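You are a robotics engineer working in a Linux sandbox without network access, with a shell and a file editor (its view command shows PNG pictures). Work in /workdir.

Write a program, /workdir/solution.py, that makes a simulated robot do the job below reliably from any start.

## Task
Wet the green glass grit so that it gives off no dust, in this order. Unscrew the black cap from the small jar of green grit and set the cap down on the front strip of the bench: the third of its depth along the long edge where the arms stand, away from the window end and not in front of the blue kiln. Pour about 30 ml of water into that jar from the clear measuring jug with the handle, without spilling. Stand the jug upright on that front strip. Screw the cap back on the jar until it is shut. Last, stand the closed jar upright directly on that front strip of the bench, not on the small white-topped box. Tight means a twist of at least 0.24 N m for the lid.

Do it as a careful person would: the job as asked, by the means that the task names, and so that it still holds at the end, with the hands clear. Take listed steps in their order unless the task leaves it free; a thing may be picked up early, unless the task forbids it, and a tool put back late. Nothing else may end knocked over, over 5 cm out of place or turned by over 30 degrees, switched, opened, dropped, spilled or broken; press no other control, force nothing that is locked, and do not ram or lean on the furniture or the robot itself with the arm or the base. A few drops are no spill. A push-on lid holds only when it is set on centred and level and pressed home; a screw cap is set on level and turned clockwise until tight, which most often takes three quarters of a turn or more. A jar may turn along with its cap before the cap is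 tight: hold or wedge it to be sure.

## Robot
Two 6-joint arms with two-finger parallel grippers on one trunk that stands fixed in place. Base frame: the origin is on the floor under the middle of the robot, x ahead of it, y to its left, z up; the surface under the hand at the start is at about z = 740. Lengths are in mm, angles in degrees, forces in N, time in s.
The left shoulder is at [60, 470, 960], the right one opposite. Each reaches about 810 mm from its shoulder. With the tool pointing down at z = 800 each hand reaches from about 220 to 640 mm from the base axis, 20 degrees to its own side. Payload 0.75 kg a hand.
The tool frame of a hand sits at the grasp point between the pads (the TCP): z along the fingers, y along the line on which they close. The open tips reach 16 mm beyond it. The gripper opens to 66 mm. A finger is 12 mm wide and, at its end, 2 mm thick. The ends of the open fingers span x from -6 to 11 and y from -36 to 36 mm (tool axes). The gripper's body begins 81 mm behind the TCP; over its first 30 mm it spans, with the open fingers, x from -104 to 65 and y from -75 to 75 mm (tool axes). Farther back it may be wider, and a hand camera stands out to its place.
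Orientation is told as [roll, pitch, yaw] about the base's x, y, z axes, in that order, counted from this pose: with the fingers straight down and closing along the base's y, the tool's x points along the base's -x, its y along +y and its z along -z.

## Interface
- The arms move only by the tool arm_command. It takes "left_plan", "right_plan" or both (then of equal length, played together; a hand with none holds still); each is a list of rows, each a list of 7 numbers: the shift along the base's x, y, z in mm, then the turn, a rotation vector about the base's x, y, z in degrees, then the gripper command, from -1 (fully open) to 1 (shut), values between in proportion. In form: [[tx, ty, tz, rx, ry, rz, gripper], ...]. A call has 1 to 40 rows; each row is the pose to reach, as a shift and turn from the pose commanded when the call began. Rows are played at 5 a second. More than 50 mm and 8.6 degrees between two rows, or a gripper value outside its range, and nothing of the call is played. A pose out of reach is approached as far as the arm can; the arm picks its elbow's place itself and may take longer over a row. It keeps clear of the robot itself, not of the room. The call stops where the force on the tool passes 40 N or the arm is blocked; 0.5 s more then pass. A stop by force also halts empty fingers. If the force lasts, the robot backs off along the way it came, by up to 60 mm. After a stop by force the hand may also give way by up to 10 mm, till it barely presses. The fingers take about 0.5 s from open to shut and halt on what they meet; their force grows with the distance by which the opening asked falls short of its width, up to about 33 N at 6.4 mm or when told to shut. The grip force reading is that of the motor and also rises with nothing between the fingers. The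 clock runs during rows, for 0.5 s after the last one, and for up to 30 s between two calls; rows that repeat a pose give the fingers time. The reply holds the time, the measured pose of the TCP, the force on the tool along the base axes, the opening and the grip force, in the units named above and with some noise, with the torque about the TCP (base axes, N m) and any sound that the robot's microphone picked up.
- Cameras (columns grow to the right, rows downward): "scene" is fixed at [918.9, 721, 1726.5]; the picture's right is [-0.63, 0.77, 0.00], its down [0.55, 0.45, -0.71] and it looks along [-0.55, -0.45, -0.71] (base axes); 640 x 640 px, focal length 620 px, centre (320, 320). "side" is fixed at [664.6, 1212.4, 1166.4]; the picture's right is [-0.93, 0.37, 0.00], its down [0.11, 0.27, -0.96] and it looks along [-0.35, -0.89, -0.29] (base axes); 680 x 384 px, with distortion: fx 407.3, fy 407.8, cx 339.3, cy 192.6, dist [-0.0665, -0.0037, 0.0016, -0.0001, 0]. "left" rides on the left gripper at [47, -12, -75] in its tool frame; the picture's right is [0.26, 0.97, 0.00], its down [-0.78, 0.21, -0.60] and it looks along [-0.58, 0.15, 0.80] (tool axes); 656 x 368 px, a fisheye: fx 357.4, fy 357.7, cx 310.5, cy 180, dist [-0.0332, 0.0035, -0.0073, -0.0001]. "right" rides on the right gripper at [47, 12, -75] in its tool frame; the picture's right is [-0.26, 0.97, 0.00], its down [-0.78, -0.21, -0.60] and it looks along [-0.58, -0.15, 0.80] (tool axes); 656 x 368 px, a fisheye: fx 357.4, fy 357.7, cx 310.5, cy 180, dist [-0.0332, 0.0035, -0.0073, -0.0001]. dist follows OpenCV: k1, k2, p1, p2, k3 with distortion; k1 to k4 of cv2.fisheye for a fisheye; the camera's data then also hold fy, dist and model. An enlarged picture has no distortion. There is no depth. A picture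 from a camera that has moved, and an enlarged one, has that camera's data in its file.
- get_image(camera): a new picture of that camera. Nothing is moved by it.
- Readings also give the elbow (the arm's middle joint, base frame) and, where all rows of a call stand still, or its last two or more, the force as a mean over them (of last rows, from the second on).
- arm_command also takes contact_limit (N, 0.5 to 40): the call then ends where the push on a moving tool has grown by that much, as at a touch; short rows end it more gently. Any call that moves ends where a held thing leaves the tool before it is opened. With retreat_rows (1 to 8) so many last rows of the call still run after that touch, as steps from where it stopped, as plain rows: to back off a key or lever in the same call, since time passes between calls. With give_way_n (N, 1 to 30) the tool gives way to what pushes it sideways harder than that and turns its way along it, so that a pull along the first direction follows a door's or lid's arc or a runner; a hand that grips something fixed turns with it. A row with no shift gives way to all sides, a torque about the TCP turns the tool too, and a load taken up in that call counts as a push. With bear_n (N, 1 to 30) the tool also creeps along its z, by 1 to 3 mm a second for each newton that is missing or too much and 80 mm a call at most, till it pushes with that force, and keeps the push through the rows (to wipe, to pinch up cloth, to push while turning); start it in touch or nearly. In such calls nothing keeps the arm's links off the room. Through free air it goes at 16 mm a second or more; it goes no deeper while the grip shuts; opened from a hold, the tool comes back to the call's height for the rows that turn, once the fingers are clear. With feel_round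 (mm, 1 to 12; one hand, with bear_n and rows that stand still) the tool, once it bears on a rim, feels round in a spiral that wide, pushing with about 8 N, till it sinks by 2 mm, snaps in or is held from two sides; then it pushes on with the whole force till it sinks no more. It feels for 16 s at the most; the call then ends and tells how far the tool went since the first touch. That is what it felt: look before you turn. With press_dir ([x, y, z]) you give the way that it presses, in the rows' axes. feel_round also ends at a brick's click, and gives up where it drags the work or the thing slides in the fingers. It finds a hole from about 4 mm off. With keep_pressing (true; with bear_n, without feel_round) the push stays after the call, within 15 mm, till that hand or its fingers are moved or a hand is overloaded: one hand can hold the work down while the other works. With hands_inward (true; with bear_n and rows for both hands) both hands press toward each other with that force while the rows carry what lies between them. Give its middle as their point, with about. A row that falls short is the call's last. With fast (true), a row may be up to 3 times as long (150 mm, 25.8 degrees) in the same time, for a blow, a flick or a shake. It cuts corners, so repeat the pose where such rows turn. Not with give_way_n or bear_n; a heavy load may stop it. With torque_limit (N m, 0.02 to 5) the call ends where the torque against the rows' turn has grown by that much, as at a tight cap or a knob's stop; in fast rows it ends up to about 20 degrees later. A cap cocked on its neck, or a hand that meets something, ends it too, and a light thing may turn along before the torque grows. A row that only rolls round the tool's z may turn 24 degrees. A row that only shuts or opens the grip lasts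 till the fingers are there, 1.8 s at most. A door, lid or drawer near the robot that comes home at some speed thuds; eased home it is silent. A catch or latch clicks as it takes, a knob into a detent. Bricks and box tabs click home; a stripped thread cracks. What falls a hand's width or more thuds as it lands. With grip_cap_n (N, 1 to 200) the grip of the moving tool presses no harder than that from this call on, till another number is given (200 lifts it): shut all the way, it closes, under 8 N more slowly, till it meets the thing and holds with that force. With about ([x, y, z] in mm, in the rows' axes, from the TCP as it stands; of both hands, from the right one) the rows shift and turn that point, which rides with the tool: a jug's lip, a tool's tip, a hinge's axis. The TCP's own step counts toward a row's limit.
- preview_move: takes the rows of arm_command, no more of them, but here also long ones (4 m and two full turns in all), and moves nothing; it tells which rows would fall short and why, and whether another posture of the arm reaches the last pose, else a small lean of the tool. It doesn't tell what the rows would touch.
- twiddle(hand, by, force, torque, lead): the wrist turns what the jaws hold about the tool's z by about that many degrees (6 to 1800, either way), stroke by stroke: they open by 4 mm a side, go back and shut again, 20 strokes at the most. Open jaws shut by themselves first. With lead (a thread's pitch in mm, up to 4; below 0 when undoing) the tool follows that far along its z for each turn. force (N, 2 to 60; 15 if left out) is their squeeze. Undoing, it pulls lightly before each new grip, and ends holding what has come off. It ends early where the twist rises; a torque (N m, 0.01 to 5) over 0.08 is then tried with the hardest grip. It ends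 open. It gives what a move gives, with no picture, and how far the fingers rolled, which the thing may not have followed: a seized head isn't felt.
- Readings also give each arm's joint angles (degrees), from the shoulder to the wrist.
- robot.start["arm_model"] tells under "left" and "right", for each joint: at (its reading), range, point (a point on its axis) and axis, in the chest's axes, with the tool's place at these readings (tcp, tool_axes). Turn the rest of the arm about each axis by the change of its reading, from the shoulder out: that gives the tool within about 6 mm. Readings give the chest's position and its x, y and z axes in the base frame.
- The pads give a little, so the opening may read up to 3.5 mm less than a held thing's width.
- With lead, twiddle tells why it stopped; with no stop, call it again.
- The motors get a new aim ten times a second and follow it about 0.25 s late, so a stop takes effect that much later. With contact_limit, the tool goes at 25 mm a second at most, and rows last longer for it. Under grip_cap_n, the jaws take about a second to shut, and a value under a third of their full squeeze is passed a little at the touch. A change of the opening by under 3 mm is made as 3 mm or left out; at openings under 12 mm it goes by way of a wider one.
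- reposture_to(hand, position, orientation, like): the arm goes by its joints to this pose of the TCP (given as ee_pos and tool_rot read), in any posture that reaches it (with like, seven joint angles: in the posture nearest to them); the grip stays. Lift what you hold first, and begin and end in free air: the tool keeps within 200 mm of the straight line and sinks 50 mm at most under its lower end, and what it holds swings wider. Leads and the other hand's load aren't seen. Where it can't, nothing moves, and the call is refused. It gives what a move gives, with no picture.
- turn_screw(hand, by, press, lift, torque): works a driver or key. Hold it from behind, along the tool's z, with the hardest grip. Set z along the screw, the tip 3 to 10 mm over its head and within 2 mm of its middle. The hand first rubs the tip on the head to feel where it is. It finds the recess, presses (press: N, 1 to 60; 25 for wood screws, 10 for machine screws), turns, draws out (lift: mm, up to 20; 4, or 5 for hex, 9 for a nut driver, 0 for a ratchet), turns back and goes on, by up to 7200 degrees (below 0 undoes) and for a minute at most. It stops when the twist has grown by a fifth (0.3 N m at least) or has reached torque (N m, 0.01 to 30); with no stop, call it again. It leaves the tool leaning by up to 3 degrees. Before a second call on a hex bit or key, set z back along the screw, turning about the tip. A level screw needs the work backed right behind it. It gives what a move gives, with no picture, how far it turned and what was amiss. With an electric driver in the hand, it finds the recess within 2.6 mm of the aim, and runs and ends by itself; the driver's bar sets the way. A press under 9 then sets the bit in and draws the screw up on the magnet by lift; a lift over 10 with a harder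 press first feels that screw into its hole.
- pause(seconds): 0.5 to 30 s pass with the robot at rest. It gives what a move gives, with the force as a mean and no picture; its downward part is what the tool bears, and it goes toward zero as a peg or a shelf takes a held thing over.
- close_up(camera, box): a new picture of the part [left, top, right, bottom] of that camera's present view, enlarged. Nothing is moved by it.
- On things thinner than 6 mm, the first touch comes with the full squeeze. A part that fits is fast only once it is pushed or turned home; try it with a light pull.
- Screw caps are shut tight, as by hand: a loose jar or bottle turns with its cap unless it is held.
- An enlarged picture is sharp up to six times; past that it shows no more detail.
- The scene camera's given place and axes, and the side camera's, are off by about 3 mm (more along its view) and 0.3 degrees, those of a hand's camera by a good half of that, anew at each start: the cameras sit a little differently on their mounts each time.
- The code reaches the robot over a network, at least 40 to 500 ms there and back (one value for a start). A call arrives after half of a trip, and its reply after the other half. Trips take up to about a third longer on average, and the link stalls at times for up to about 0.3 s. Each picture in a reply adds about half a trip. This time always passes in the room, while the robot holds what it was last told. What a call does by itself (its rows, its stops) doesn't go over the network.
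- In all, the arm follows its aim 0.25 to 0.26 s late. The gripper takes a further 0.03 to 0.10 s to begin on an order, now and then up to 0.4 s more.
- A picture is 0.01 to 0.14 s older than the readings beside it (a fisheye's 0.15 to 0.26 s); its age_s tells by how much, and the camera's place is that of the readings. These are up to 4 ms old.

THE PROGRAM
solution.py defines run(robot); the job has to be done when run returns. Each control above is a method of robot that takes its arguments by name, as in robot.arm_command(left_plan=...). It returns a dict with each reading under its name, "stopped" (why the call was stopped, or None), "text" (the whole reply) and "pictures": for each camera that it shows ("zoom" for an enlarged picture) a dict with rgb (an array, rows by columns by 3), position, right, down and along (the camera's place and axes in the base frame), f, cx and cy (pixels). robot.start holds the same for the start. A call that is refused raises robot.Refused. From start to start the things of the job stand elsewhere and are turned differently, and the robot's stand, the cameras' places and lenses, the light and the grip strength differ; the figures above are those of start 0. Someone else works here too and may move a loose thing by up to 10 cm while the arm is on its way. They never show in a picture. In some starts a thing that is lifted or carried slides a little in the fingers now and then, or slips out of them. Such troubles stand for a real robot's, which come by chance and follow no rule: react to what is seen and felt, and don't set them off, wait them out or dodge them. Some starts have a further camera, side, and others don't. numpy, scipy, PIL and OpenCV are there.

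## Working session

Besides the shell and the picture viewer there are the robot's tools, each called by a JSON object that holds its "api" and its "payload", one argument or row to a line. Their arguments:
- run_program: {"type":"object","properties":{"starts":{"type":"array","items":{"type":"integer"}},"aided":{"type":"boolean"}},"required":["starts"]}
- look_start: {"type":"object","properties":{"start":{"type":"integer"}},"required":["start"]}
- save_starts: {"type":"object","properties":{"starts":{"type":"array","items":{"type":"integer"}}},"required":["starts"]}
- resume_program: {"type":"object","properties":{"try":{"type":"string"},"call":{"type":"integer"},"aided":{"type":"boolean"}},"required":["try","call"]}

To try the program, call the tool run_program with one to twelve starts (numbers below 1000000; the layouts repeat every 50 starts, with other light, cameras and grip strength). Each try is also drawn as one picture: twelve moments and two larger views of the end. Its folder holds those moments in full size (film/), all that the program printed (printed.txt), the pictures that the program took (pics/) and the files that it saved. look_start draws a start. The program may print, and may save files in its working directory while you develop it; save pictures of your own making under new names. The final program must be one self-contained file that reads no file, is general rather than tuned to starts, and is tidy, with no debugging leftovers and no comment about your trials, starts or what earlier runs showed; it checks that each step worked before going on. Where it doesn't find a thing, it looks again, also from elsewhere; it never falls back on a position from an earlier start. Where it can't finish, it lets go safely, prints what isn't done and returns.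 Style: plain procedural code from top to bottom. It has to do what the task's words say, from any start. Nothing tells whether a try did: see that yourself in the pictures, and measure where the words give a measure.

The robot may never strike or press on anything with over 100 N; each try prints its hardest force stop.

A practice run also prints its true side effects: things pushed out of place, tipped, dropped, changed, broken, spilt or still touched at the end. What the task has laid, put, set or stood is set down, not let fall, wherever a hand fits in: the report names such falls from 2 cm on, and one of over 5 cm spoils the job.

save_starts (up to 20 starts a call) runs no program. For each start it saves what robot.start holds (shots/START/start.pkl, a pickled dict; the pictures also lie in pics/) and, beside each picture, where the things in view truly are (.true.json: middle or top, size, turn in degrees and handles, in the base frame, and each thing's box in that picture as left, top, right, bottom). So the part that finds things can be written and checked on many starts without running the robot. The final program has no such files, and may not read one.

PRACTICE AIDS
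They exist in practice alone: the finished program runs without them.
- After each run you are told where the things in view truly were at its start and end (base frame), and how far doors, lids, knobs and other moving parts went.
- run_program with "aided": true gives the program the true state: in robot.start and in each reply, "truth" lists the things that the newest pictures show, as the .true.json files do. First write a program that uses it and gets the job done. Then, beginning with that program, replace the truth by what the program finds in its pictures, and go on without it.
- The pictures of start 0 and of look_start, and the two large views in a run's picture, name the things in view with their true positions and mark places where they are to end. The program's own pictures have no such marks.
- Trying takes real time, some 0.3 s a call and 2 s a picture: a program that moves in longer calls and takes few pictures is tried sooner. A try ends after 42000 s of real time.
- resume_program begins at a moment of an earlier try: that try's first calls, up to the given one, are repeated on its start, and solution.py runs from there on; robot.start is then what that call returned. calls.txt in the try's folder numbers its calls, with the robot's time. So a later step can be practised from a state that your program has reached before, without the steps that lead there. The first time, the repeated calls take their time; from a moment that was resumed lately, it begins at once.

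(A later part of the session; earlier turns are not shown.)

```bash
cd /workdir && cat job.py
```

```text
from see import *
from devt import checkpoint  # dev

LIP = np.array([-71., 0., 144.3])
MOUTH = 73.
TOP_GRIP = 19.5
LOOKS = {'jar': (38, 70, .45), 'cap': (7, 50, .5), 'jug': (75, 150, .4)}


def outline_of(name):
    return {'jar': shut_jar_outline if S['shut'] else open_jar_outline, 'cap': cap_outline, 'jug': jug_outline}[name]


def examine(camera, name, around, reach=15, leeway=0.):
    """Place and axes of a thing from a close look round a point, or None."""
    middle, radius, least = LOOKS[name]
    P, R, match = locate(zoom(camera, around + middle * UP, radius), outline_of(name), around, reach)
    print('   examine', camera, name, P, P - around, round(bearing(R[:, 0])), round(match, 2))  # dev
    return (P, R) if match > least - leeway else None


def search(camera, name, around):
    """Looks closely at whatever resembles the thing on the bench or the box round a point."""
    wide = look(camera) if camera in SHOULDER else zoom(camera, around + 60 * UP, 260)
    outline = jug_body_outline if name == 'jug' else outline_of(name)
    levels = [BENCH] if name == 'jug' else sorted([BENCH, BOX_TOP], key=lambda z: abs(z - around[2]))
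    for z in levels:
        for P in scan(wide, outline, at_height(around, z), 170, 3.)[:3]:
            found = examine(camera, name, P)
            if found:
                return found


def overhead(hand, point, spin=0.):
    """Fingers down at the point, leaning outward where the arm would not reach otherwise."""
    return aim(course_to(hand, point), 90 - max(norm((point - SHOULDER[hand])[:2]) - 555, 0) / 3, spin)


def rise(hand):
    """Lifts the hand over everything that stands on the front strip."""
    P, R = pose(hand)
    for z in {'left': (1000, 960), 'right': (940, 910)}[hand]:
        if P[2] < z - 25 and inverse(hand, at_height(P, z), R)[1] < 2:
            return move(hand, at_height(P, z), R, step=40, relax=False)


def go(hand, P, R, like):
    rise(hand)
    reposture(hand, inverse(hand, P, R, np.array(like, float))[0])


def hover(hand, point, z, back=0., spin=0.):
    place = at_height(point, z) - back * heading(course_to(hand, point))
    go(hand, place, overhead(hand, place, spin), [joints(hand)[0], 10, 90, 0, 70, spin])


def find(hand, name, expected=True):
    """Looks down at a thing, from other viewpoints too, until it is found; returns its axes."""
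    for back, aside in ((140, 0), (190, 90), (190, -90), (70, 0)):
        around = S[name]
        hover(hand, around + aside * heading(course_to(hand, around) + 90), BENCH + 325, back)
        found = expected and examine(hand, name, around, 25) or search(hand, name, around)
        if found:
            S[name] = at_height(found[0], min(BENCH, BOX_TOP, key=lambda z: abs(z - found[0][2])))
            return found[1]
        expected = search('scene', name, around)
        if expected:
            S[name] = expected[0]
    raise Stuck('the %s is nowhere to be seen' % name)


def grip(hand, what, least, most):
    width = fingers(hand, 0, 5)
    if not least < width < most:
        raise Missed('the %s hand did not get hold of the %s' % (hand, what))
    S['holds'][hand] = what, width


def withdraw(hand):
    """Opens the fingers as far as they were before, and backs off along them."""
    S['holds'][hand] = None, 0.
    if opening(hand) < S['gape'][hand] - 3:
        fingers(hand, S['gape'][hand])
    P, R = pose(hand)
    if P[2] < 930:
        move(hand, P - 65 * R[:, 2] + 10 * UP, R, step=22)


def gape(hand, width):
    S['gape'][hand] = width
    if abs(opening(hand) - width) > 3:
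        fingers(hand, width, 1)


def set_down(hand, P, R):
    """Lowers what the hand holds until it stands, which is expected with the tool at P."""
    move(hand, P + 24 * UP, R, relax=False)
    for _ in range(3):
        if not move(hand, P - 10 * UP, R, step=4, contact_limit=8) or pose(hand)[0][2] < P[2] + 9:
            break
    withdraw(hand)


def calibrate(hand, back, z):
    box = at_height(S['box'], BOX_TOP)
    for further, aside in ((0, 0), (-30, 50), (30, -50), (-60, 0)):
        hover(hand, box + aside * heading(course_to(hand, box) + 90), z, back + further)
        if sight_box(hand):
            return
        if S['sights'][hand]:
            moved = find_box(S['view'][hand])
            S['box'] = S['box'] if moved is None else moved
    raise Stuck('the %s hand cannot make out the box' % hand)


def survey():
    for camera in ('scene', 'scene', 'right', 'left'):
        S['box'] = find_box(look(camera))
        if S['box'] is not None:
            break
    else:
        raise Missed('the box with the jar is nowhere to be seen')
    box = at_height(S['box'], BOX_TOP)
    x = box[0] + 55
    S.update(jar=box, jug=at_height(box + [0, 285, 0], BENCH), park=at_height(box + [10, -165, 0], BENCH),
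             stand=np.array([x, max(box[1] + 265, 470 - np.sqrt(max(490 ** 2 - (x - 60) ** 2, 0))), BENCH]))
    calibrate('right', 120, 1056)
    calibrate('left', 240, 1080)


def turn_jug(wanted):
    """Takes the jug by its rim and stands it on its place with the handle the wanted way."""
    foot, handle, options = S['jug'], S['handle'], []
    short = wrap(wanted - handle)
    for side in (50, 90, 130, -50, -90, -130):
        for swing in (short, short - 360 * np.sign(short), 0):
            for flip in (90, -90):
                A, B = (P + 58 * heading(a + side) + 128 * UP for P, a in ((foot, handle), (S['stand'], handle + swing)))
                spin = wrap(course_to('left', A) - handle - side - flip)
                end = spin - swing + course_to('left', B) - course_to('left', A)
                far = max(norm((P - SHOULDER['left'])[:2]) for P in (A, B))
                cost = 9 * max(abs(spin), abs(end), 160) + 3 * max(far, 520) + .3 * abs(swing) + .1 * abs(spin)
                options.append((cost + 300 * (abs(wrap(short - swing)) > 8), A, B, spin, swing))
    _, A, B, spin, swing = min(options, key=lambda option: option[0])
    print('   rim', A, B, spin, swing)  # dev
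    gape('left', 44)
    hover('left', A, A[2] + 90, spin=spin)
    R = overhead('left', A, spin)
    move('left', A + 45 * UP, R, within=4, relax=False)
    if move('left', A, R, step=5, contact_limit=15) and pose('left')[0][2] > A[2] + 8:
        raise Missed('a finger met the jug')
    grip('left', 'rim', 1.5, 9)
    shift('left', 32 * UP, step=12)
    upright, above = aim(course_to('left', A), 90, spin), S['stand'] + 28 * UP
    move('left', above + A - foot, upright, step=25)
    turns = [turn(swing * s * UP) for s in eased(int(abs(swing) / 7.5) + 1)]
    follow('left', through('left', [(above + T @ (A - foot), T @ upright) for T in turns]))
    S['jug'] = S['stand']
    set_down('left', B, turns[-1] @ upright)


def ready_jug():
    """Sees to it that the jug stands clear of the jar, with its handle where the left hand can take it."""
    wanted = course_to('left', S['stand']) + 102
    for _ in range(4):
        S['handle'] = bearing(find('left', 'jug', 'handle' in S)[:, 0])
        if norm(S['jug'] - S['stand']) < 25 and abs(wrap(S['handle'] - wanted)) < 10:
            return
        turn_jug(wanted)
    raise Stuck('the jug does not come to stand where its handle can be taken')


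def take_top(name, spin):
    """Grips the loose cap, or the jar by its top, from above with the right hand."""
    part = 'cap' if name == 'cap' or S['shut'] else 'jar'
    below = CAP_SEAT * UP * (name == 'jar')
    gape('right', 66)
    hover('right', S[name], (S[name] + below)[2] + 105, spin=spin)
    for _ in range(4):
        top, R = S[name] + below, overhead('right', S[name], spin)
        move('right', top + 52 * UP, R, relax=False)
        found = examine('right', part, top if part == 'cap' else S[name])
        if not found:
            withdraw('right')
            find('right', name)
            raise Missed('the %s was not where it had been seen' % name)
        top = found[0] + below * (part == 'jar')
        S[name] = at_height(top, S[name][2])
        if norm((top - pose('right')[0])[:2]) < 6:
            break
    move('right', top + TOP_GRIP * UP, R, step=10, within=2)
    grip('right', name, *((39, 46) if part == 'cap' else (33, 46)))


def carry_jar(goal):
    """Stands the jar, whose top the right hand holds, at the goal."""
    P, height = pose('right')[0], pose('right')[0][2] - S['jar'][2]
    R = overhead('right', goal, joints('right')[5])
    shift('right', (BOX_TOP + height + 36 - P[2]) * UP, step=12)
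    move('right', at_height(goal, BOX_TOP + height + 30), R, step=25)
    S['jar'] = goal
    set_down('right', goal + height * UP, R)


def centre_jar():
    """Puts the jar back on the middle of the box, where the left hand has room to hold it."""
    calibrate('right', 120, 1056)
    find('right', 'jar')
    if norm(S['jar'] - at_height(S['box'], BOX_TOP)) > 12:
        take_top('jar', 0)
        carry_jar(at_height(S['box'], BOX_TOP))


def jar_pose(back, up):
    R = aim(course_to('left', S['jar']) + 11, 22, 180)
    return S['jar'] + (38 + up) * UP - (3 + back) * R[:, 2], R


def hold_jar():
    """Grips the jar from the side with the left hand."""
    gape('left', 66)
    go('left', *jar_pose(90, 120), [66, 25, 90, 70, -22, 115])
    sight_box('left')
    for back, up in ((90, 120), (60, 12)):
        if up < 100:
            move('left', *jar_pose(back, up), relax=False)
        found = examine('left', 'jar', S['jar'])
        if not found or norm(found[0] - at_height(S['box'], BOX_TOP)) > 16:
            withdraw('left')
            calibrate('left', 240, 1080)
            centre_jar()
            raise Missed('the jar was not in the middle of the box')
        S['jar'] = at_height(found[0], BOX_TOP)
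    move('left', *jar_pose(38, 0), within=3, relax=False)
    move('left', *jar_pose(0, 0), step=12, within=3)
    grip('left', 'jar', 46, 54)


def cap_gap(guess, spread):
    """Where the cap's lower rim is, measured from the jar's foot, as the hand that holds the jar sees it."""
    picture = look('left')
    S['jar'], _, collar = fit([picture], near_collar_outline, S['jar'], LEVEL, [1.5, 1.5, 1, 0, 0, 0])
    rim, _, skirt = fit([picture], skirt_outline, S['jar'] + guess, LEVEL, [spread] * 3 + [0] * 3)
    print('   gap', rim - S['jar'], 'guess', guess, S['jar'], round(collar, 2), round(skirt, 2))  # dev
    return rim - S['jar']


def unscrew():
    hold_jar()
    take_top('jar', 160)
    start = pose('right')[0]
    roll('right', -16, step=2, relax=False)
    roll('right', -304, rise=3.5)
    shift('right', 14 * UP, step=4)
    if cap_gap(pose('right')[0] - start + CAP_SEAT * UP, 2.5)[2] < 71.5:
        raise Missed('the cap did not come off')
    S['shut'], S['cap'] = False, S['jar']
    S['holds']['right'] = 'cap', opening('right')


def park_cap():
    spin = joints('right')[5]
    shift('right', (940 - pose('right')[0][2]) * UP)
    R = overhead('right', S['park'], spin)
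    move('right', at_height(S['park'], 930), R)
    S['cap'] = S['park']
    set_down('right', S['park'] + TOP_GRIP * UP, R)


def open_jar():
    if S['shut']:
        unscrew()
    else:
        find('right', 'cap')
        take_top('cap', 0)
    park_cap()
    withdraw('left')
    found = examine('right', 'cap', S['park'])
    if not found:
        raise Missed('the cap does not lie where it was set down')
    S['cap'] = at_height(found[0], BENCH)


def watch(dip, up, back):
    """Points the right hand's camera at the jar from the side."""
    like = np.array([10, 25, 100, 45, 70, -125.])
    reposture('right', inverse('right', S['jar'] + up * UP - back * heading(115), aim(115, dip), like)[0])


def handle_pose(back, up):
    R = aim(S['handle'] - 90, 6)
    return S['jug'] + 95 * heading(S['handle']) + (98 + up) * UP + (4 - back) * R[:, 2], R


def take_jug():
    """Grips the jug's handle with the left hand, while the right one checks that the jug is still there."""
    gape('left', 36)
    go('left', *handle_pose(60, 140), [30, 5, 150, 5, -65, 0])
    move('left', *handle_pose(45, 0), within=4)
    found = examine('right', 'jug', S['jug'], leeway=.12) or examine('scene', 'jug', S['jug'], leeway=.12)
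    if not found or norm((found[0] - S['jug'])[:2]) > 16 or abs(wrap(bearing(found[1][:, 0]) - S['handle'])) > 9:
        raise Missed('the jug was not where it had been seen')
    move('left', *handle_pose(0, 0), step=12, within=4)
    grip('left', 'handle', 3, 12)
    P, R = pose('left')
    S['hang'] = R.T @ (S['jug'] - P), R.T @ turn(S['handle'] * UP) @ turn([0, -2.5, 0])
    S['taken'] = P, R
    shift('left', 28 * UP, step=8, relax=False)


def jug_pose():
    (P, R), (p, r) = pose('left'), S['hang']
    return P + R @ p, R @ r


def pour_pose(tilt, height):
    """The left hand's pose that tips the jug by this much with its lip so high over the jar's mouth."""
    behind = course_to('left', S['jar']) + 107
    J, (p, r) = turn(behind * UP) @ turn([0, -tilt, 0]), S['hang']
    return S['jar'] + (MOUTH + height) * UP + 8 * heading(behind) - J @ LIP - J @ r.T @ p, J @ r.T


def sight_jug():
    """Measures the jar's place and how the jug hangs in the fingers, both in one picture."""
    foot, J = jug_pose()
    pivot = np.array([-20., 0, 120])
    picture = zoom('right', (foot + J @ pivot + S['jar'] + 30 * UP) / 2, 135)

    def outline(eye):
        return jug_outline(eye + pivot) - np.r_[pivot, 0, 0, 0]
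    P, J, match = max((fit([picture], outline, foot + J @ (pivot - slid * UP), J, [4, 4, 4, 2, 2, 2]) for slid in (0, 10, 20)),
                      key=lambda f: f[2])
    jar, _, seen = locate(picture, open_jar_outline, S['jar'], 12)
    print('   jug', P - J @ pivot + J @ LIP - foot - jug_pose()[1] @ LIP, rotvec(J @ jug_pose()[1].T), round(match, 2), 'jar', jar - S['jar'], round(seen, 2))  # dev
    if seen < .4:
        raise Missed('the jar is no longer where it was')
    if match < .22:
        raise Missed('the jug cannot be made out over the jar')
    hand, R = pose('left')
    S['jar'], S['hang'] = jar, (R.T @ (P - J @ pivot - hand), R.T @ J)


def tip(tilt, height=5., rows=1):
    """Tips the jug about its lip while the shoulder, which has the most friction, stays as it is."""
    (goal, G), q0, (p, r) = pour_pose(tilt, height), joints('left'), S['hang']
    lip, free = p + r @ LIP, np.eye(6)[[0, 2, 3, 4, 5]]
    offset = pose('left')[0] - forward('left', q0, S['errors']['left'])[0]

    def miss(x):
        P, R = forward('left', q0 + x @ free, S['errors']['left'])
        return np.r_[P + offset + R @ lip - goal - G @ lip, 300 * (R @ r)[2] - 300 * (G @ r)[2], .3 * x]
    change = least_squares(miss, np.zeros(5)).x @ free
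    follow('left', [q0 + change * k / rows for k in range(1, rows + 1)], relax=False)


def bring_jug():
    shift('left', 130 * UP, relax=False)
    travel('left', inverse('left', *pour_pose(0, 170), np.array([48, 35, 85, 5, -25, 0.]))[0], step=30)
    follow('left', through('left', [pour_pose(50 * s, 170 - 130 * s) for s in eased(12)]))
    watch(27, 55, 170)
    checkpoint('near')  # dev
    sight_jug()
    move('left', *pour_pose(54, 18), step=8, swing=2, relax=False)
    sight_jug()
    move('left', *pour_pose(56, 5), step=4, swing=2)
    sight_jug()


def pour():
    import t10  # dev
    ref = t10.chart(zoom('right', S['jar'] + 45 * UP, 60), S['jar'])
    tilt, wet = 56, 0
    while tilt < 80 and wet < 8:
        tilt += .5 if wet else 1.2
        tip(tilt)
        for k in range(2 if wet else 1):
            b = t10.prof(ref, t10.chart(zoom('right', S['jar'] + 45 * UP, 60), S['jar']))[2] * (t10.Z > 3) * (t10.Z < 14)
            print('   tilt', tilt, round(np.degrees(np.arccos(jug_pose()[1][2, 2])), 2), 'lip', jug_pose()[0] + jug_pose()[1] @ LIP - S['jar'], t10.Z[b.argmax()], round(b.max(), 3), S['now']['t'])
        wet += wet > 0 or b.max() > .028
    tip(tilt - 7, 8, 2)
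    zoom('right', S['jar'] + 45 * UP, 60)
    S['poured'] = True


def return_jug():
    foot, J = jug_pose()
    tilt = np.degrees(np.arccos(min(J[2, 2], 1)))
    if tilt > 15:
        height = (foot + J @ LIP - S['jar'])[2] - MOUTH
        follow('left', through('left', [pour_pose(tilt * (1 - s), height + (170 - height) * min(1, 1.15 * s)) for s in eased(14)]))
    P, R = S['taken']
    R = turn(2.5 * R[:, 2]) @ R
    if pose('left')[0][2] > P[2] + 80:
        travel('left', inverse('left', P + 130 * UP, R, np.array([30, 5, 140, 5, -55, 0.]))[0], step=30)
    set_down('left', P, R)


def wet_grit():
    rise('right')
    watch(50, 105, 150)
    sight_box('right')
    ready_jug()
    found = examine('right', 'jar', S['jar'])
    if not found or norm(found[0] - at_height(S['box'], BOX_TOP)) > 16:
        centre_jar()
        raise Missed('the jar was not in the middle of the box')
    S['jar'] = at_height(found[0], BOX_TOP)
    zoom('right', S['jug'] + 25 * UP, 75), zoom('scene', S['jug'] + 25 * UP, 75), zoom('left', S['jug'] + 25 * UP, 75)  # dev
    take_jug()
    checkpoint('jug')  # dev
    bring_jug()
    checkpoint('brought')  # dev
    pour()
    checkpoint('poured')  # dev


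def stand_jug():
    if S['holds']['left'][0]:
        return_jug()
    watch(50, 105, 150)
    find('left', 'jug')
    zoom('right', S['jug'] + 25 * UP, 75), zoom('scene', S['jug'] + 25 * UP, 75), zoom('left', S['jug'] + 25 * UP, 75)  # dev
    if norm(S['jug'] - S['stand']) > 40:
        ready_jug()


def seat_cap():
    """Lowers the held cap over the jar's neck, centring it by what the hand at the jar sees."""
    picture, (P, R) = look('right'), pose('right')
    rim, axes, match = fit([picture], cap_outline, P - TOP_GRIP * UP, LEVEL, [2, 2, 2, 2, 2, 0])
    print('   cap', R.T @ (rim - P), rotvec(axes), round(match, 2))  # dev
    if match < .4 or norm(rotvec(axes)[:2]) > 6:
        raise Missed('the cap sits askew in the fingers')
    rim = R.T @ (rim - P)
    S['jar'] = foot = fit([look('left')], collar_outline, S['jar'], LEVEL, [2, 2, 1, 0, 0, 0])[0]
    hover('right', foot, foot[2] + 160, spin=-140)
    R = overhead('right', foot, -140)

    def measure(spread):
        """The jar's foot by the right arm's readings, and the cap's place from there."""
        P, R = pose('right')
        gap = cap_gap(P + R @ rim - foot, spread)
        return P + R @ rim - gap, gap
    for height, spread in ((88, 2.5), (78, 1)):
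        move('right', foot + height * UP - R @ rim, R, step=12 if height > 80 else 4, relax=height < 80)
        foot, gap = measure(spread)
    checkpoint('over')  # dev
    for _ in range(8):
        centre('right', rim, foot + [-.2, .1, 0], .45)
        q, reach = joints('right'), norm((foot - SHOULDER['right'])[:2])
        drop = np.eye(6)[1] * np.degrees((gap[2] - 67) / reach)
        follow('right', [q + drop * s for s in np.linspace(.2, 1, 5)])
        foot, gap = measure(1)
        if gap[2] < 71:
            return
    raise Missed('the cap does not go over the neck')


def screw_down():
    """Turns the seated cap until the twist rises, then tries it with a slow, firm turn."""
    S['shut'], S['holds']['right'] = True, ('jar', opening('right'))
    for _ in range(7):
        room = 168 - joints('right')[5]
        if room < 30:
            S['holds']['right'] = None, 0.
            fingers('right', 58)
            roll('right', -200)
            grip('right', 'jar', 39, 46)
        elif roll('right', room, rise=-room / 90, step=5, torque_limit=.25) and 168 - joints('right')[5] > 25:
            firm = .38 - min(S['now']['right_wrist_torque'][2], 0)
            if roll('right', 30, step=1.5, torque_limit=firm, relax=False):
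                break
    else:
        raise Missed('the cap does not get tight')
    checkpoint('tight')  # dev
    if cap_gap((CAP_SEAT + 1) * UP, 1.5)[2] > CAP_SEAT + 2:
        raise Missed('the cap jams before it is down')


def shut_jar():
    if S['shut']:
        open_jar()
    hold_jar()
    take_top('cap', -140)
    shift('right', (BOX_TOP + 150 - pose('right')[0][2]) * UP)
    checkpoint('picked')  # dev
    seat_cap()
    screw_down()
    withdraw('left')


def stand_jar():
    if not S['holds']['right'][0]:
        find('right', 'jar')
        take_top('jar', 0)
    carry_jar(S['park'])
    find('right', 'jar')
    if norm(S['jar'] - S['park']) > 40:
        raise Missed('the jar does not stand where it was set down')
    rise('left')


def let_go():
    """Sets down whatever the hands carry and takes them clear."""
    if S['holds']['right'][0] == 'cap':
        park_cap()
    withdraw('right')
    if S['holds']['left'][0] == 'handle':
        return_jug()
    withdraw('left')


STEPS = [(survey, 'finding the jar'),
         (ready_jug, 'making room beside the jar'),
         (open_jar, 'unscrewing the cap and setting it down'),
         (wet_grit, 'pouring the water'),
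         (stand_jug, 'standing the jug on the front strip'),
         (shut_jar, 'screwing the cap back on'),
         (stand_jar, 'standing the jar on the front strip')]


def work(steps):
    for done, (step, _) in enumerate(steps):
        for attempt in range(5):
            try:
                step()
                checkpoint(step.__name__)  # dev
                break
            except (Stuck, S['robot'].Refused) as trouble:
                print('TROUBLE', step.__name__, trouble)  # dev
                let_go()
                if attempt == 4 or not isinstance(trouble, Missed):
                    print('Stopped: %s. Not done: %s.' % (trouble, '; '.join(words for _, words in steps[done:])))
                    return
    print('Done.')
```

```bash
cd /workdir && cat see.py && cat devt.py && cat solution.py
```

```text
from arm import *


def edge_field(picture, blur):
    """For each pixel, how clearly an edge runs through it, as a vector at twice the edge's angle."""
    key = ('field', blur)
    if key not in picture:
        grey = cv2.GaussianBlur(np.log(picture['rgb'].astype(np.float32) + 15), (0, 0), .9)
        gx, gy = cv2.Sobel(grey, -1, 1, 0), cv2.Sobel(grey, -1, 0, 1)
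        xx, yy, xy = (gx * gx).sum(2), (gy * gy).sum(2), (gx * gy).sum(2)
        total = xx + yy + 5 * np.median(xx + yy) + 1e-6
        picture[key] = cv2.GaussianBlur(np.dstack([(yy - xx) / total, -2 * xy / total]), (0, 0), blur)
    return picture[key]


def support(picture, points, tangents, slop):
    """How well the picture shows an edge along the tangent at each point, give or take slop millimetres."""
    distance = norm(points.reshape(-1, 3).mean(0) - picture['position'])
    blur = float(np.clip(round(slop * picture['f'] / distance), 1, 6))
    uv = project(picture, points)
    t = project(picture, points + .3 * tangents) - uv
    u, v, field = t[..., 0], t[..., 1], sample(edge_field(picture, blur), uv)
    return (field[..., 0] * (u * u - v * v) + field[..., 1] * 2 * u * v) / (u * u + v * v + 1e-12) * inside(picture, uv)


def arc(radius, z, first=0., last=355., n=72):
    a = np.linspace(first, last, n)
    return np.c_[radius * heading(a) + z * UP, heading(a + 90)]


def line(start, end, n):
    start, end = np.array(start, float), np.array(end, float)
    return np.c_[np.linspace(start, end, n), np.tile((end - start) / norm(end - start), (n, 1))]


def visible_half(eye, radius):
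    """The bearings between which an upright cylinder's wall faces the eye."""
    half = np.degrees(np.arccos(min(radius / max(norm(eye[:2]), 1e-3), 1)))
    return bearing(eye) - half, bearing(eye) + half


def cap_outline(eye):
    first, last = visible_half(eye, 22)
    return np.r_[arc(21.9, 12.5, last, first + 360, 50), arc(21.9, 12.3, first, last, 14), arc(22.1, .3, first, last, 30)]


def skirt_outline(eye):
    """What the hand at the jar sees of a cap just over it."""
    first, last = visible_half(eye, 22)
    sides = [line(22.1 * heading(a) + UP, 22.1 * heading(a) + 11 * UP, 10) for a in (first, last)]
    return np.concatenate([arc(22.1, .3, first, last, 50)] + sides)


def collar_outline(eye):
    first, last = visible_half(eye, 22)
    return np.r_[arc(22, 60, first, last, 30), arc(22, 61, last, first + 360, 30), arc(19, 61.2, first, last, 20),
                 arc(19, 60, last + 20, first + 340, 20)]


def near_collar_outline(eye):
    first, last = visible_half(eye, 22)
    return np.r_[arc(22, 60, first - 10, last + 10, 50), arc(19, 61.2, first, last, 30)]


def jar_body_outline(eye):
    sides = [line(26 * heading(a) + 6 * UP, 26 * heading(a) + 44 * UP, 8) for a in visible_half(eye, 26)]
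    return np.concatenate(sides + [arc(25, .5, *visible_half(eye, 26), 14)])


def open_jar_outline(eye):
    return np.r_[collar_outline(eye), jar_body_outline(eye)]


def shut_jar_outline(eye):
    return np.r_[cap_outline(eye - CAP_SEAT * UP) + np.r_[CAP_SEAT * UP, 0, 0, 0], collar_outline(eye)[:30],
                 jar_body_outline(eye)]


def curve(points):
    tangents = np.gradient(points, axis=0)
    return np.c_[points, tangents / np.linalg.norm(tangents, axis=1)[:, None]]


def jug_wall(z):
    return 50.3 + z * 9.7 / 145


def jug_body_outline(eye):
    """The jug's rim, sides and foot, as they look however it is turned."""
    sides = []
    for k in (0, 1):
        foot, top = (jug_wall(z) * heading(visible_half(eye, 50.3 + 9.7 / 145 * eye[2])[k]) + z * UP for z in (8, 130))
        sides.append(line(foot, top, 16))
    return np.concatenate([arc(59.3, 144.3, n=60), arc(49.8, 1, *visible_half(eye, 50), 14)] + sides)


def jug_outline(eye):
    """The jug in its own frame: z up from the foot, x toward the handle."""
    phi = np.r_[np.arange(-180, -40, 7.), np.arange(-40, 40, 3.), np.arange(40, 180, 7.)]
    rim = curve((59.3 + 11.7 * np.exp(-(phi / 16.5) ** 2))[:, None] * heading(180 + phi) + 144.3 * UP)
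    marks = [arc(jug_wall(z), z, -110, -104, 3) for z in (120.5, 107.3, 94, 80, 65.7, 50.7)]
    spine = np.r_[line([95, 0, 34], [95, 0, 116], 16), line([66, 0, 131.5], [84, 0, 131.5], 4)]
    across = np.cross(spine[:, 3:], spine[:, :3] - eye) * [5.5, 11, 5.5]
    across = np.c_[across / np.linalg.norm(across, axis=1)[:, None] * [5.5, 11, 5.5], 0 * across]
    return np.concatenate([rim, jug_body_outline(eye)[60:], spine + across, spine - across] + marks)


def fit(pictures, outline, P, R, spread):
    """Pose near (P, R) at which the outline best matches the pictures' edges, and the match from 0 to 1."""
    random, spread = np.random.default_rng(0), np.array(spread, float)
    mean, cov = np.zeros(6), np.diag(spread ** 2)
    for slop in (spread[:3].max() / 2.5, 0):
        shapes = [outline((picture['position'] - P - mean[:3]) @ turn(mean[3:]) @ R) for picture in pictures]
        for count in (600, 300, 200, 200, 150, 150, 150, 150):
            x = random.multivariate_normal(mean, cov, count) * (spread > 0)
            axes = (Rotation.from_rotvec(x[:, 3:], degrees=True).as_matrix() @ R).transpose(0, 2, 1)
            score = np.mean([support(picture, shape[:, :3] @ axes + P + x[:, None, :3], shape[:, 3:] @ axes, slop).mean(1)
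                             for picture, shape in zip(pictures, shapes)], 0)
            score -= (np.maximum(abs(x) / (spread + 1e-9) - 2.5, 0) ** 2).sum(1)
            best = x[np.argsort(-score)[:16]]
            cov = .75 * (best - mean).T @ (best - mean) / 16 + .15 * cov
            mean = best.mean(0)
        cov = 6 * cov + np.diag((spread * .03) ** 2)
    return P + mean[:3], turn(mean[3:]) @ R, float(score.max())


def scan(picture, outline, around, reach, step):
    """The likeliest places of an upright thing on a level grid around a point."""
    ticks = np.arange(-reach, reach + 1, step)
    grid = around + np.stack(np.meshgrid(ticks, ticks, [0.]), -1)[:, :, 0]
    score = np.zeros(grid.shape[:2])
    for i in range(0, len(ticks), 12):
        for j in range(0, len(ticks), 12):
            tile = grid[i:i + 12, j:j + 12]
            shape = outline(picture['position'] - tile.mean((0, 1)))
            score[i:i + 12, j:j + 12] = support(picture, tile[:, :, None] + shape[:, :3], shape[:, 3:], step / 2).mean(-1)
    peaks = score == cv2.dilate(score, np.ones((7, 7)))
    return grid[peaks][np.argsort(-score[peaks])[:4]]


def locate(picture, outline, around, reach):
    """Place, axes and match of an upright thing near a point."""
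    found = []
    if outline is jug_outline:
        for P in scan(picture, jug_body_outline, around, reach, 4.):
            P = fit([picture], jug_body_outline, P, LEVEL, [3, 3, 3, 0, 0, 0])[0]
            turns = [turn(yaw * UP) for yaw in range(0, 360, 4)]
            R = max(turns, key=lambda R: match_at(picture, outline, P, R, 1.5))
            found.append(fit([picture], outline, P, R, [2, 2, 2, 0, 0, 2]))
    else:
        found = [fit([picture], outline, P, LEVEL, [2, 2, 1.5, 0, 0, 0]) for P in scan(picture, outline, around, reach, 2.5)]
    return max(found, key=lambda f: f[2])


def match_at(picture, outline, P, R, slop=0.):
    shape = outline((picture['position'] - P) @ R)
    return float(support(picture, shape[:, :3] @ R.T + P, shape[:, 3:] @ R.T, slop).mean())


def box_outline(box):
    """Points along the edges of the box's white top, and the outward direction at each."""
    t = np.linspace(-.92, .92, 24)
    points = [[55 * s, 85 * a, 0] for s in (1, -1) for a in t] + [[55 * a, 85 * s, 0] for s in (1, -1) for a in t]
    outward = np.repeat([[1., 0, 0], [-1, 0, 0], [0, 1, 0], [0, -1, 0]], len(t), 0)
    R = turn([0, 0, box[2]])
    return np.array(points) @ R.T + at_height(box, BOX_TOP), outward @ R.T


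def box_top_outline(eye):
    points, outward = box_outline(np.zeros(3))
    return np.c_[points, np.cross(UP, outward)]


def find_box(picture):
    """Middle and turn of the white top that has something green on it, or None."""
    grid = np.stack(np.meshgrid(np.arange(120, 680, 2.), np.arange(-480, 320, 2.), [BOX_TOP]), -1)[:, :, 0]
    white = np.log(sample(picture['rgb'].min(2).astype(np.float32), project(picture, grid)) + 20)
    r, g, b = np.moveaxis(sample(picture['rgb'].astype(np.float32), project(picture, grid + 15 * UP)) + 10, 2, 0)
    green = cv2.dilate(cv2.blur(np.clip(4 * (g / np.maximum(r, b) - 1.08), 0, 1), (15, 15)), np.ones((25, 25)))
    weight = (.4 + np.minimum(2 * green, .6)) * inside(picture, project(picture, grid))
    found = []
    for yaw in range(-90, 90, 5):
        points, outward = box_outline([0, 0, yaw])
        kernel = np.zeros((121, 121), np.float32)
        for side in (-1, 1):
            u, v = np.round((points + 5 * side * outward)[:, :2] / 2 + 60).astype(int).T
            kernel[v, u] = -side / len(points)
        score = cv2.filter2D(white, -1, kernel) * weight
        found.append((score.max(), yaw, *grid.reshape(-1, 3)[score.argmax(), :2]))
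    score, yaw, x, y = max(found)
    if score < .3:
        return None
    P, R, _ = fit([picture], box_top_outline, np.array([x, y, 0]), turn(yaw * UP), [1.5, 1.5, 0, 0, 0, 1.5])
    return np.array([P[0], P[1], bearing(R[:, 0])])


def fit_box(picture, camera, x, prior):
    """Refines x until camera(x) shows the box's top where the picture does; None if too little of it is seen."""
    points, outward = box_outline(S['box'])
    white = picture['rgb'].min(2).astype(np.float32)
    for reach in (14, 7, 3, 2):
        view = camera(x)
        uv = project(view, points)
        along = project(view, points + np.cross(UP, outward)) - uv
        n = along[:, ::-1] * [1, -1] / (np.linalg.norm(along, axis=1)[:, None] + 1e-9)
        n *= np.sign(((project(view, points + outward) - uv) * n).sum(1))[:, None]
        s = np.arange(-reach, reach + .01, .25)
        far, near, past, beyond = (sample(white, uv[:, None] + n[:, None] * (s + d)[:, None]) for d in (-3, -.8, .8, 2.5))
        level = np.percentile(sample(white, project(view, points - 6 * outward)), 80)
        drop = (near - past) * (far > .72 * level) * (beyond < .93 * far)
        edge = uv + n * s[drop.argmax(1)][:, None]
        good = (drop.max(1) > .06 * level) & inside(picture, edge)

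        def miss(x):
            return ((project(camera(x), points) - edge) * n).sum(1)[good]
        x = least_squares(lambda x: np.r_[miss(x), prior * x], x, loss='cauchy', f_scale=reach / 4).x
    good[good] = abs(miss(x)) < .8
    print('   box', np.round(x, 1), good.reshape(4, -1).sum(1))  # dev
    return x if good.reshape(4, -1).sum(1).min() >= 7 and good.sum() >= 50 else None


def sight_box(hand):
    """Measures the hand's true pose from the box in its picture and refits the arm's calibration."""
    picture, tcp = look(hand), pose(hand)[0]
    spread = 4 if S['sights'][hand] else 12
    points, outward = box_outline(S['box'])
    soft = cv2.GaussianBlur(picture['rgb'].min(2).astype(np.float32), (0, 0), 2)
    offsets = np.arange(-spread, spread + .1, .75) * picture['f'] / 57.3
    shifts = np.stack(np.meshgrid(offsets, offsets), -1).reshape(-1, 1, 2)
    best, seen = -np.inf, None
    for angle in np.arange(-spread, spread + .1, 2.):
        view = shifted(picture, 0, turn(angle * picture['along']), picture['position'])
        score = np.minimum(sample(soft, project(view, points - 5 * outward) + shifts)
                           - sample(soft, project(view, points + 5 * outward) + shifts), 80).mean(1)
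        if score.max() > best:
            best, seen = score.max(), project(view, points) + shifts[score.argmax()]

    def camera(x):
        return shifted(picture, x[:3], turn(x[3:]), tcp)
    prior = np.repeat([.02, .03], 3)
    x = least_squares(lambda x: np.r_[(project(camera(x), points) - seen).ravel() * .05, 3 * prior * x], np.zeros(6)).x
    x = fit_box(picture, camera, x, prior)
    if x is None or norm(x[:3]) > (14 if S['sights'][hand] else 50):
        return False
    P, R = forward(hand, joints(hand), S['errors'][hand])
    S['sights'][hand] = S['sights'][hand][-5:] + [(joints(hand), P + x[:3], turn(x[3:]) @ R)]

    def miss(errors):
        terms = []
        for q, P, R in S['sights'][hand]:
            p, r = forward(hand, q, errors)
            terms.append(np.r_[(p - P) / 2, rotvec(r @ R.T) / .4])
        return np.concatenate(terms[:-1] + [4 * terms[-1], errors / [.7, .7, .7, 3, 2, 5, 4, 4, 4, 10, 10, 4]])
    S['errors'][hand] = least_squares(miss, S['errors'][hand]).x
    return True
"""dev only: logging wrappers"""
import sys, pickle, traceback, numpy as np
import arm
from arm import S
LOG=[]
def install(*mods):
    raw_call, raw_look, raw_zoom = arm.call, arm.look, arm.zoom
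    def call(control, **a):
        r=raw_call(control, **a); S['calls']=S.get('calls',0)+1
        if 'truth' in r:
            jars=[t for t in r['truth'] if t['name']=='lid']
            T={t['name']:t for t in r['truth'] if t['name']!='lid'}
            for t in jars:
                if t['centre'][0]<S.get('jarx',600)+200: T['lid']=t
            S['truth']=T
        if control not in ('get_image','close_up'):
            h='left' if 'left_plan' in a or a.get('hand')=='left' else 'right'
            f=sys._getframe(1); names=[]
            while f and len(names)<3:
                if f.f_code.co_name not in ('follow','call'): names.append(f.f_code.co_name)
                f=f.f_back
            p,R=arm.pose(h)
            print('%3d %5.1f %s %-22s'%(S['calls'],r['t'],h[0],'<'.join(names[:2])),np.round(p,1),'q',arm.joints(h),'F',r[h+'_wrist_force'],r[h+'_wrist_torque'],'o',r[h+'_opening'])
            extra=[l for l in r['text'].split('\n') if not l.startswith(('left_','right_','chest','t:')) and 'joints allow' not in l and 'stops so far' not in l]
            if extra: print('   >>',extra)
            watch()
        return r
    def keep(cam,p):
        LOG.append(dict(tag=sys._getframe(2).f_code.co_name,camera=cam,call=S['calls'],picture=p,truth=S.get('truth'),errors=dict(S['errors']),box=S.get('box'),
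            now={k:v for k,v in S['now'].items() if k not in('pictures','truth')},poses={h:arm.pose(h) for h in('left','right')})); watch()
    def look(c): p=raw_look(c); keep(c,p); return p
    def zoom(c,*a): p=raw_zoom(c,*a); keep(c+'_zoom',p); return p
    for m in (arm,)+mods: m.call,m.look,m.zoom=call,look,zoom
LAST={}
def watch():
    o=''
    for n in ('green frit jar','lid','measuring jug','dark lens box'):
        t=S.get('truth',{}).get(n)
        if not t: continue
        v=[*t['centre'],t['yaw'],t['tilt']]
        if n not in LAST or np.abs(np.array(v)-LAST[n]).max()>1.5:
            LAST[n]=v; o+='  %s %s'%(n.split()[-1],[int(x) for x in v])
    if o: print('         true'+o)
def dev(body):
    np.set_printoptions(precision=1,suppress=True,linewidth=250)
    out,sys.stdout=sys.stdout,open('out.txt','w')
    st=S['robot'].start
    if 'truth' in st and 'truth' not in S:
        S['truth']={t['name']:t for t in st['truth'] if t['name']!='lid'}; S['jarx']=S['truth']['green frit jar']['centre'][0]
    try: body()
    except Exception:
        traceback.print_exc(file=sys.stdout); traceback.print_exc(file=out,limit=-2)
    sys.stdout.flush(); sys.stdout=out
    pickle.dump(LOG,open('log.pkl','wb'))
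    pickle.dump({k:v for k,v in S.items() if k!='robot'},open('state.pkl','wb'))
def checkpoint(name):
    print('CHECKPOINT',name,S['calls'])
    pickle.dump({k:v for k,v in S.items() if k!='robot'},open('cp_%s.pkl'%name,'wb'))
def restore(robot,run,name):
    S.update(pickle.load(open('/workdir/runs/%s/cp_%s.pkl'%(run,name),'rb')),robot=robot)
    if 'left_ee_pos' in robot.start: S['now']=robot.start
def offline(run,name=None):
    np.set_printoptions(precision=1,suppress=True,linewidth=250)
    S.update(pickle.load(open('/workdir/runs/%s/%s.pkl'%(run,'cp_'+name if name else 'state'),'rb')))
    return pickle.load(open('/workdir/runs/%s/log.pkl'%run,'rb'))
import sys; sys.path.insert(0,'/workdir')
import arm, see, job, devt
def run(robot):
    arm.begin(robot); devt.install(see,job); devt.dev(lambda: job.work(job.STEPS))
```

```bash
cd /workdir && for f in dv.py lg.py sheet.py t9.py t10.py t12.py t2.py; do echo "--- $f"; cat $f; done; ls runs; ls runs/025_start1 | head -40
```

```text
--- dv.py
from see import *
import devt,pickle,time
from lib import montage
def overlay(p,outline,P,R,im=None,col=(0,255,0),k=1):
    if im is None: im=cv2.resize(np.clip(255*(p['rgb'][...,::-1]/255.)**.75,0,255).astype(np.uint8),None,fx=k,fy=k,interpolation=cv2.INTER_CUBIC)
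    s=outline((p['position']-P)@R); uv=project(p,s[:,:3]@R.T+P)*k
    for u,v in uv: cv2.circle(im,(int(u*4-2),int(v*4-2)),5,col,-1,cv2.LINE_AA,2)
    return im
def crop(p,im,P,r,k=1):
    u,v=project(p,P)*k; h=r*p['f']/norm(P-p['position'])*k
    M=np.array([[300/h,0,300-u*300/h],[0,300/h,300-v*300/h]]); return cv2.warpAffine(im,M,(600,600),flags=cv2.INTER_CUBIC)
def tilt(R): return rotvec(R)[:2]
def base(t): return at_height(t['centre'],t['foot_top_z'][0])
def runlog(run): return pickle.load(open('runs/%s/log.pkl'%run,'rb'))
def true_jug(t):
    return at_height(t['centre'],740)-14*heading(t['yaw']),turn([0,0,t['yaw']])
--- lg.py
import sys,re
# compact log view: lg.py RUN [from to]
t=open(f'runs/{sys.argv[1]}/out.txt').read().split('\n')
a,b=(int(x) for x in sys.argv[2:4]) if len(sys.argv)>3 else (0,9999)
n=0
for l in t:
    m=re.match(r' *(\d+) +[\d.]+ [lr] ',l)
    if m: n=int(m.group(1))
    if a<=n<=b:
        l=re.sub(r' +',' ',l).replace('[ ','[').replace(' ]',']')
        if '-f' not in sys.argv: l=re.sub(r' F \[.*?\] \[.*?\]','',l)
        l=l.replace('the force on the tool changed by as much as was asked; the commanded pose now lies on the row\'s line, as far along as the tool got','CONTACT')
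        print(l[:230])
--- sheet.py
import sys,pickle,cv2
from lib import montage
def sheet(run,sel=None,cols=3,size=520,out='view/a.png'):
    L=pickle.load(open(f'runs/{run}/log.pkl','rb')); ims=[]
    for i,e in enumerate(L):
        if sel is not None and not sel(i,e): continue
        im=e['picture']['rgb'][...,::-1].copy(); cv2.putText(im,f"{i} c{e['call']} {e['camera']} {e['tag']}",(4,20),0,.7,(0,255,255),2); ims.append(im)
    montage(ims,cols,out,size)
if __name__=='__main__':
    run=sys.argv[1]; sel=eval('lambda i,e:'+(sys.argv[2] if len(sys.argv)>2 else 'True'))
    sheet(run,sel,*[int(a) for a in sys.argv[3:5]])
--- t9.py
from dv import *
import sys
def chart(p,jar,R=23.5):
    t=bearing(p['position']-jar); z=np.arange(-2,60,.2)
    P=jar+R*heading(t+np.arange(-65,65.1,.5))[None]+z[:,None,None]*UP
    return sample(np.log(cv2.GaussianBlur(p['rgb'].astype(np.float32),(0,0),1)+8),project(p,P))
def show(run,idx,jar0,out):
    L=runlog(run); p=L[idx[0]]['picture']
    jar,m=locate(p,open_jar_outline,np.array(jar0,float),12); print(jar,m,p['position']-jar)
    ref=chart(p,jar); ims=[];ds=[];raw=[]
    for i in idx[1:]:
        c=chart(L[i]['picture'],jar)
        W=np.eye(2,3,dtype=np.float32); cv2.findTransformECC(ref[...,1],c[...,1],W,cv2.MOTION_TRANSLATION)
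        c=cv2.warpAffine(c,W,c.shape[1::-1],flags=cv2.INTER_LINEAR|cv2.WARP_INVERSE_MAP,borderMode=cv2.BORDER_REPLICATE)
        d=c-ref; ims.append(np.clip(np.exp(c[::-1,:,::-1])*1.5,0,255).astype(np.uint8)); ds.append(np.clip(128+400*d[::-1,:,::-1],0,255).astype(np.uint8))
    montage(ims+ds,len(ims),out,270)
if __name__=='__main__':
    show('013_start34',[1,6,8,10,12,14,16,18],[376,-151,806],'view/a.png')
    show('016_start0',[58,70,72,73,74,75,76],[382,-101,806],'view/b.png')
--- t10.py
from dv import *
Z=np.arange(-2,50,.2)
def chart(p,jar,R=23.5):
    t=bearing(p['position']-jar)
    P=jar+R*heading(t+np.arange(-55,55.1,.5))[None]+Z[:,None,None]*UP
    return sample(np.log(cv2.GaussianBlur(p['rgb'].astype(np.float32),(0,0),1)+8),project(p,P))
def prof(ref,c):
    W=np.eye(2,3,dtype=np.float32); cv2.findTransformECC(ref[...,1],c[...,1],W,cv2.MOTION_TRANSLATION)
    c=cv2.warpAffine(c,W,c.shape[1::-1],flags=cv2.INTER_LINEAR|cv2.WARP_INVERSE_MAP,borderMode=cv2.BORDER_REPLICATE)
    d=(c-ref)@np.float32([1,-2,1]); g=np.clip(-(ref@np.float32([1,-2,1])),0,None)
    d=cv2.GaussianBlur(d,(0,0),1.5)
    k=7; r=np.minimum(d-np.roll(d,k,0),d-np.roll(d,-k,0))
    r2=d-.5*(np.roll(d,k,0)+np.roll(d,-k,0))
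    return d,np.clip(r,-.05,.05).mean(1),np.clip(r2,-.05,.05).mean(1),np.clip(d,-.3,.3).mean(1)
def show(run,idx,jar0):
    L=runlog(run); p=L[idx[0]]['picture']
    jar,m=locate(p,open_jar_outline,np.array(jar0,float),12)
    ref=chart(p,jar); ims=[]
    for i in idx[1:]:
        d,a,b,c=prof(ref,chart(L[i]['picture'],jar))
        im=np.dstack([np.clip(128+500*d,0,255).astype(np.uint8)]*3); pl=np.full((len(Z),200,3),255,np.uint8); pl[:,100]=200
        for v,col,s in((a,(0,0,255),2000),(b,(0,160,0),2000),(c,(255,0,0),400)):
            cv2.polylines(pl,[np.c_[100+v*s,np.arange(len(Z))].astype(np.int32)],False,col)
        ims.append(np.hstack([im,pl])[::-1]); k=np.argmax(b*(Z<35)*(Z>2)); print(i,round(Z[k],1),round(b[k],3),round(a[k],3))
    return ims
if __name__=='__main__':
    montage(show('013_start34',[1,6,8,10,12,14,16],[376,-151,806])+show('016_start0',[58,70,72,73],[382,-101,806]),3,'view/a.png',620)
--- t12.py
from dv import *
L=runlog('025_start1')
jar=np.array([434.6,-155.3,806.])
p=L[22]['picture']; print(p['position']-jar)
ims=[]
for i in (14,21,22):
    p=L[i]['picture']
    for J in (jar,):
        P,_,m=locate(p,open_jar_outline,J,12); print(i,P-jar,m, match_at(p,open_jar_outline,jar,LEVEL))
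        im=overlay(p,open_jar_outline,P,LEVEL,k=2); im=overlay(p,open_jar_outline,jar,LEVEL,im,(0,0,255),k=2); ims.append(crop(p,im,jar+38*UP,50,2))
montage(ims,3,'view/b.png')
import t9
p=L[22]['picture']; jar=fit([p],open_jar_outline,jar,LEVEL,[2,.5,2,0,0,0])[0]; print(jar)
ref=t9.chart(p,jar); ims=[];ds=[]
for i in (30,31,32,33,34,35,36,37):
    c=t9.chart(L[i]['picture'],jar)
    W=np.eye(2,3,dtype=np.float32); cv2.findTransformECC(ref[...,1],c[...,1],W,cv2.MOTION_TRANSLATION)
    c=cv2.warpAffine(c,W,c.shape[1::-1],flags=cv2.INTER_LINEAR|cv2.WARP_INVERSE_MAP,borderMode=cv2.BORDER_REPLICATE)
    d=c-ref; ims.append(np.clip(np.exp(c[::-1,:,::-1])*2,0,255).astype(np.uint8)); ds.append(np.clip(128+600*d[::-1,:,::-1],0,255).astype(np.uint8))
montage(ims[:4]+ds[:4]+ims[4:]+ds[4:],4,'view/a.png',400)
--- t2.py
import numpy as np, json, glob
z=np.arange(2.8,144.3,.25)+.125; r=47.9+z*9.7/145
for zz in (19.2,35.2,50.7,65.7,80,94,107.3,120.5): print(zz,(np.pi*r**2*.25)[z<zz].sum()/1000)
def V(th,lip=(69,144.3)):
    t=np.radians(th); H=lip[1]*np.cos(t)-lip[0]*np.sin(t)
    u=np.clip((z*np.cos(t)-H)/np.sin(t)/r,-1,1)
    return (r*r*(np.arccos(u)-u*np.sqrt(1-u*u))).sum()*.25/1000
print([(t,round(V(t)),round(V(t,(57.5,144.3)))) for t in range(56,90,2)])
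for s in range(40):
    T=[]
    for f in glob.glob(f'shots/{s}/pics/*.true.json'):
        d=json.load(open(f)); T+= d['things'] if isinstance(d,dict) and 'things' in d else d
    T={t['name']:t for t in T}
    j=T['measuring jug']; a=T['green frit jar']['centre']; c=np.array(j['centre'][:2]); y=j['yaw']
    ax=c-14*np.array([np.cos(np.radians(y)),np.sin(np.radians(y))])
    print(s,a[:2],ax.round(),y,'dL',np.linalg.norm(ax-[60,470]).round(),'djar',(ax-a[:2]).round(), 'rel',round((y-np.degrees(np.arctan2(*(ax-[60,470])[::-1]))-90+180)%360-180))
003_start0
004_start0
004_start7
005_start0
005_start3
005_start7
006_start14
006_start20
006_start29
007_start0
008_start34
009_start34
010_start34
011_start34
012_start34
013_start34
014_start0
014_start3
014_start7
015_start0
015_start3
016_start0
017_start0
018_start0
019_start0
020_start0
021_start0
022_start0
023_start0
024_start0
025_start1
calls.txt
cp_brought.pkl
cp_jug.pkl
cp_near.pkl
cp_open_jar.pkl
cp_over.pkl
cp_picked.pkl
cp_poured.pkl
cp_ready_jug.pkl
cp_shut_jar.pkl
cp_stand_jar.pkl
cp_stand_jug.pkl
cp_survey.pkl
cp_tight.pkl
cp_wet_grit.pkl
film
film.png
log.pkl
out.txt
pics
printed.txt
solution.py
state.pkl
```

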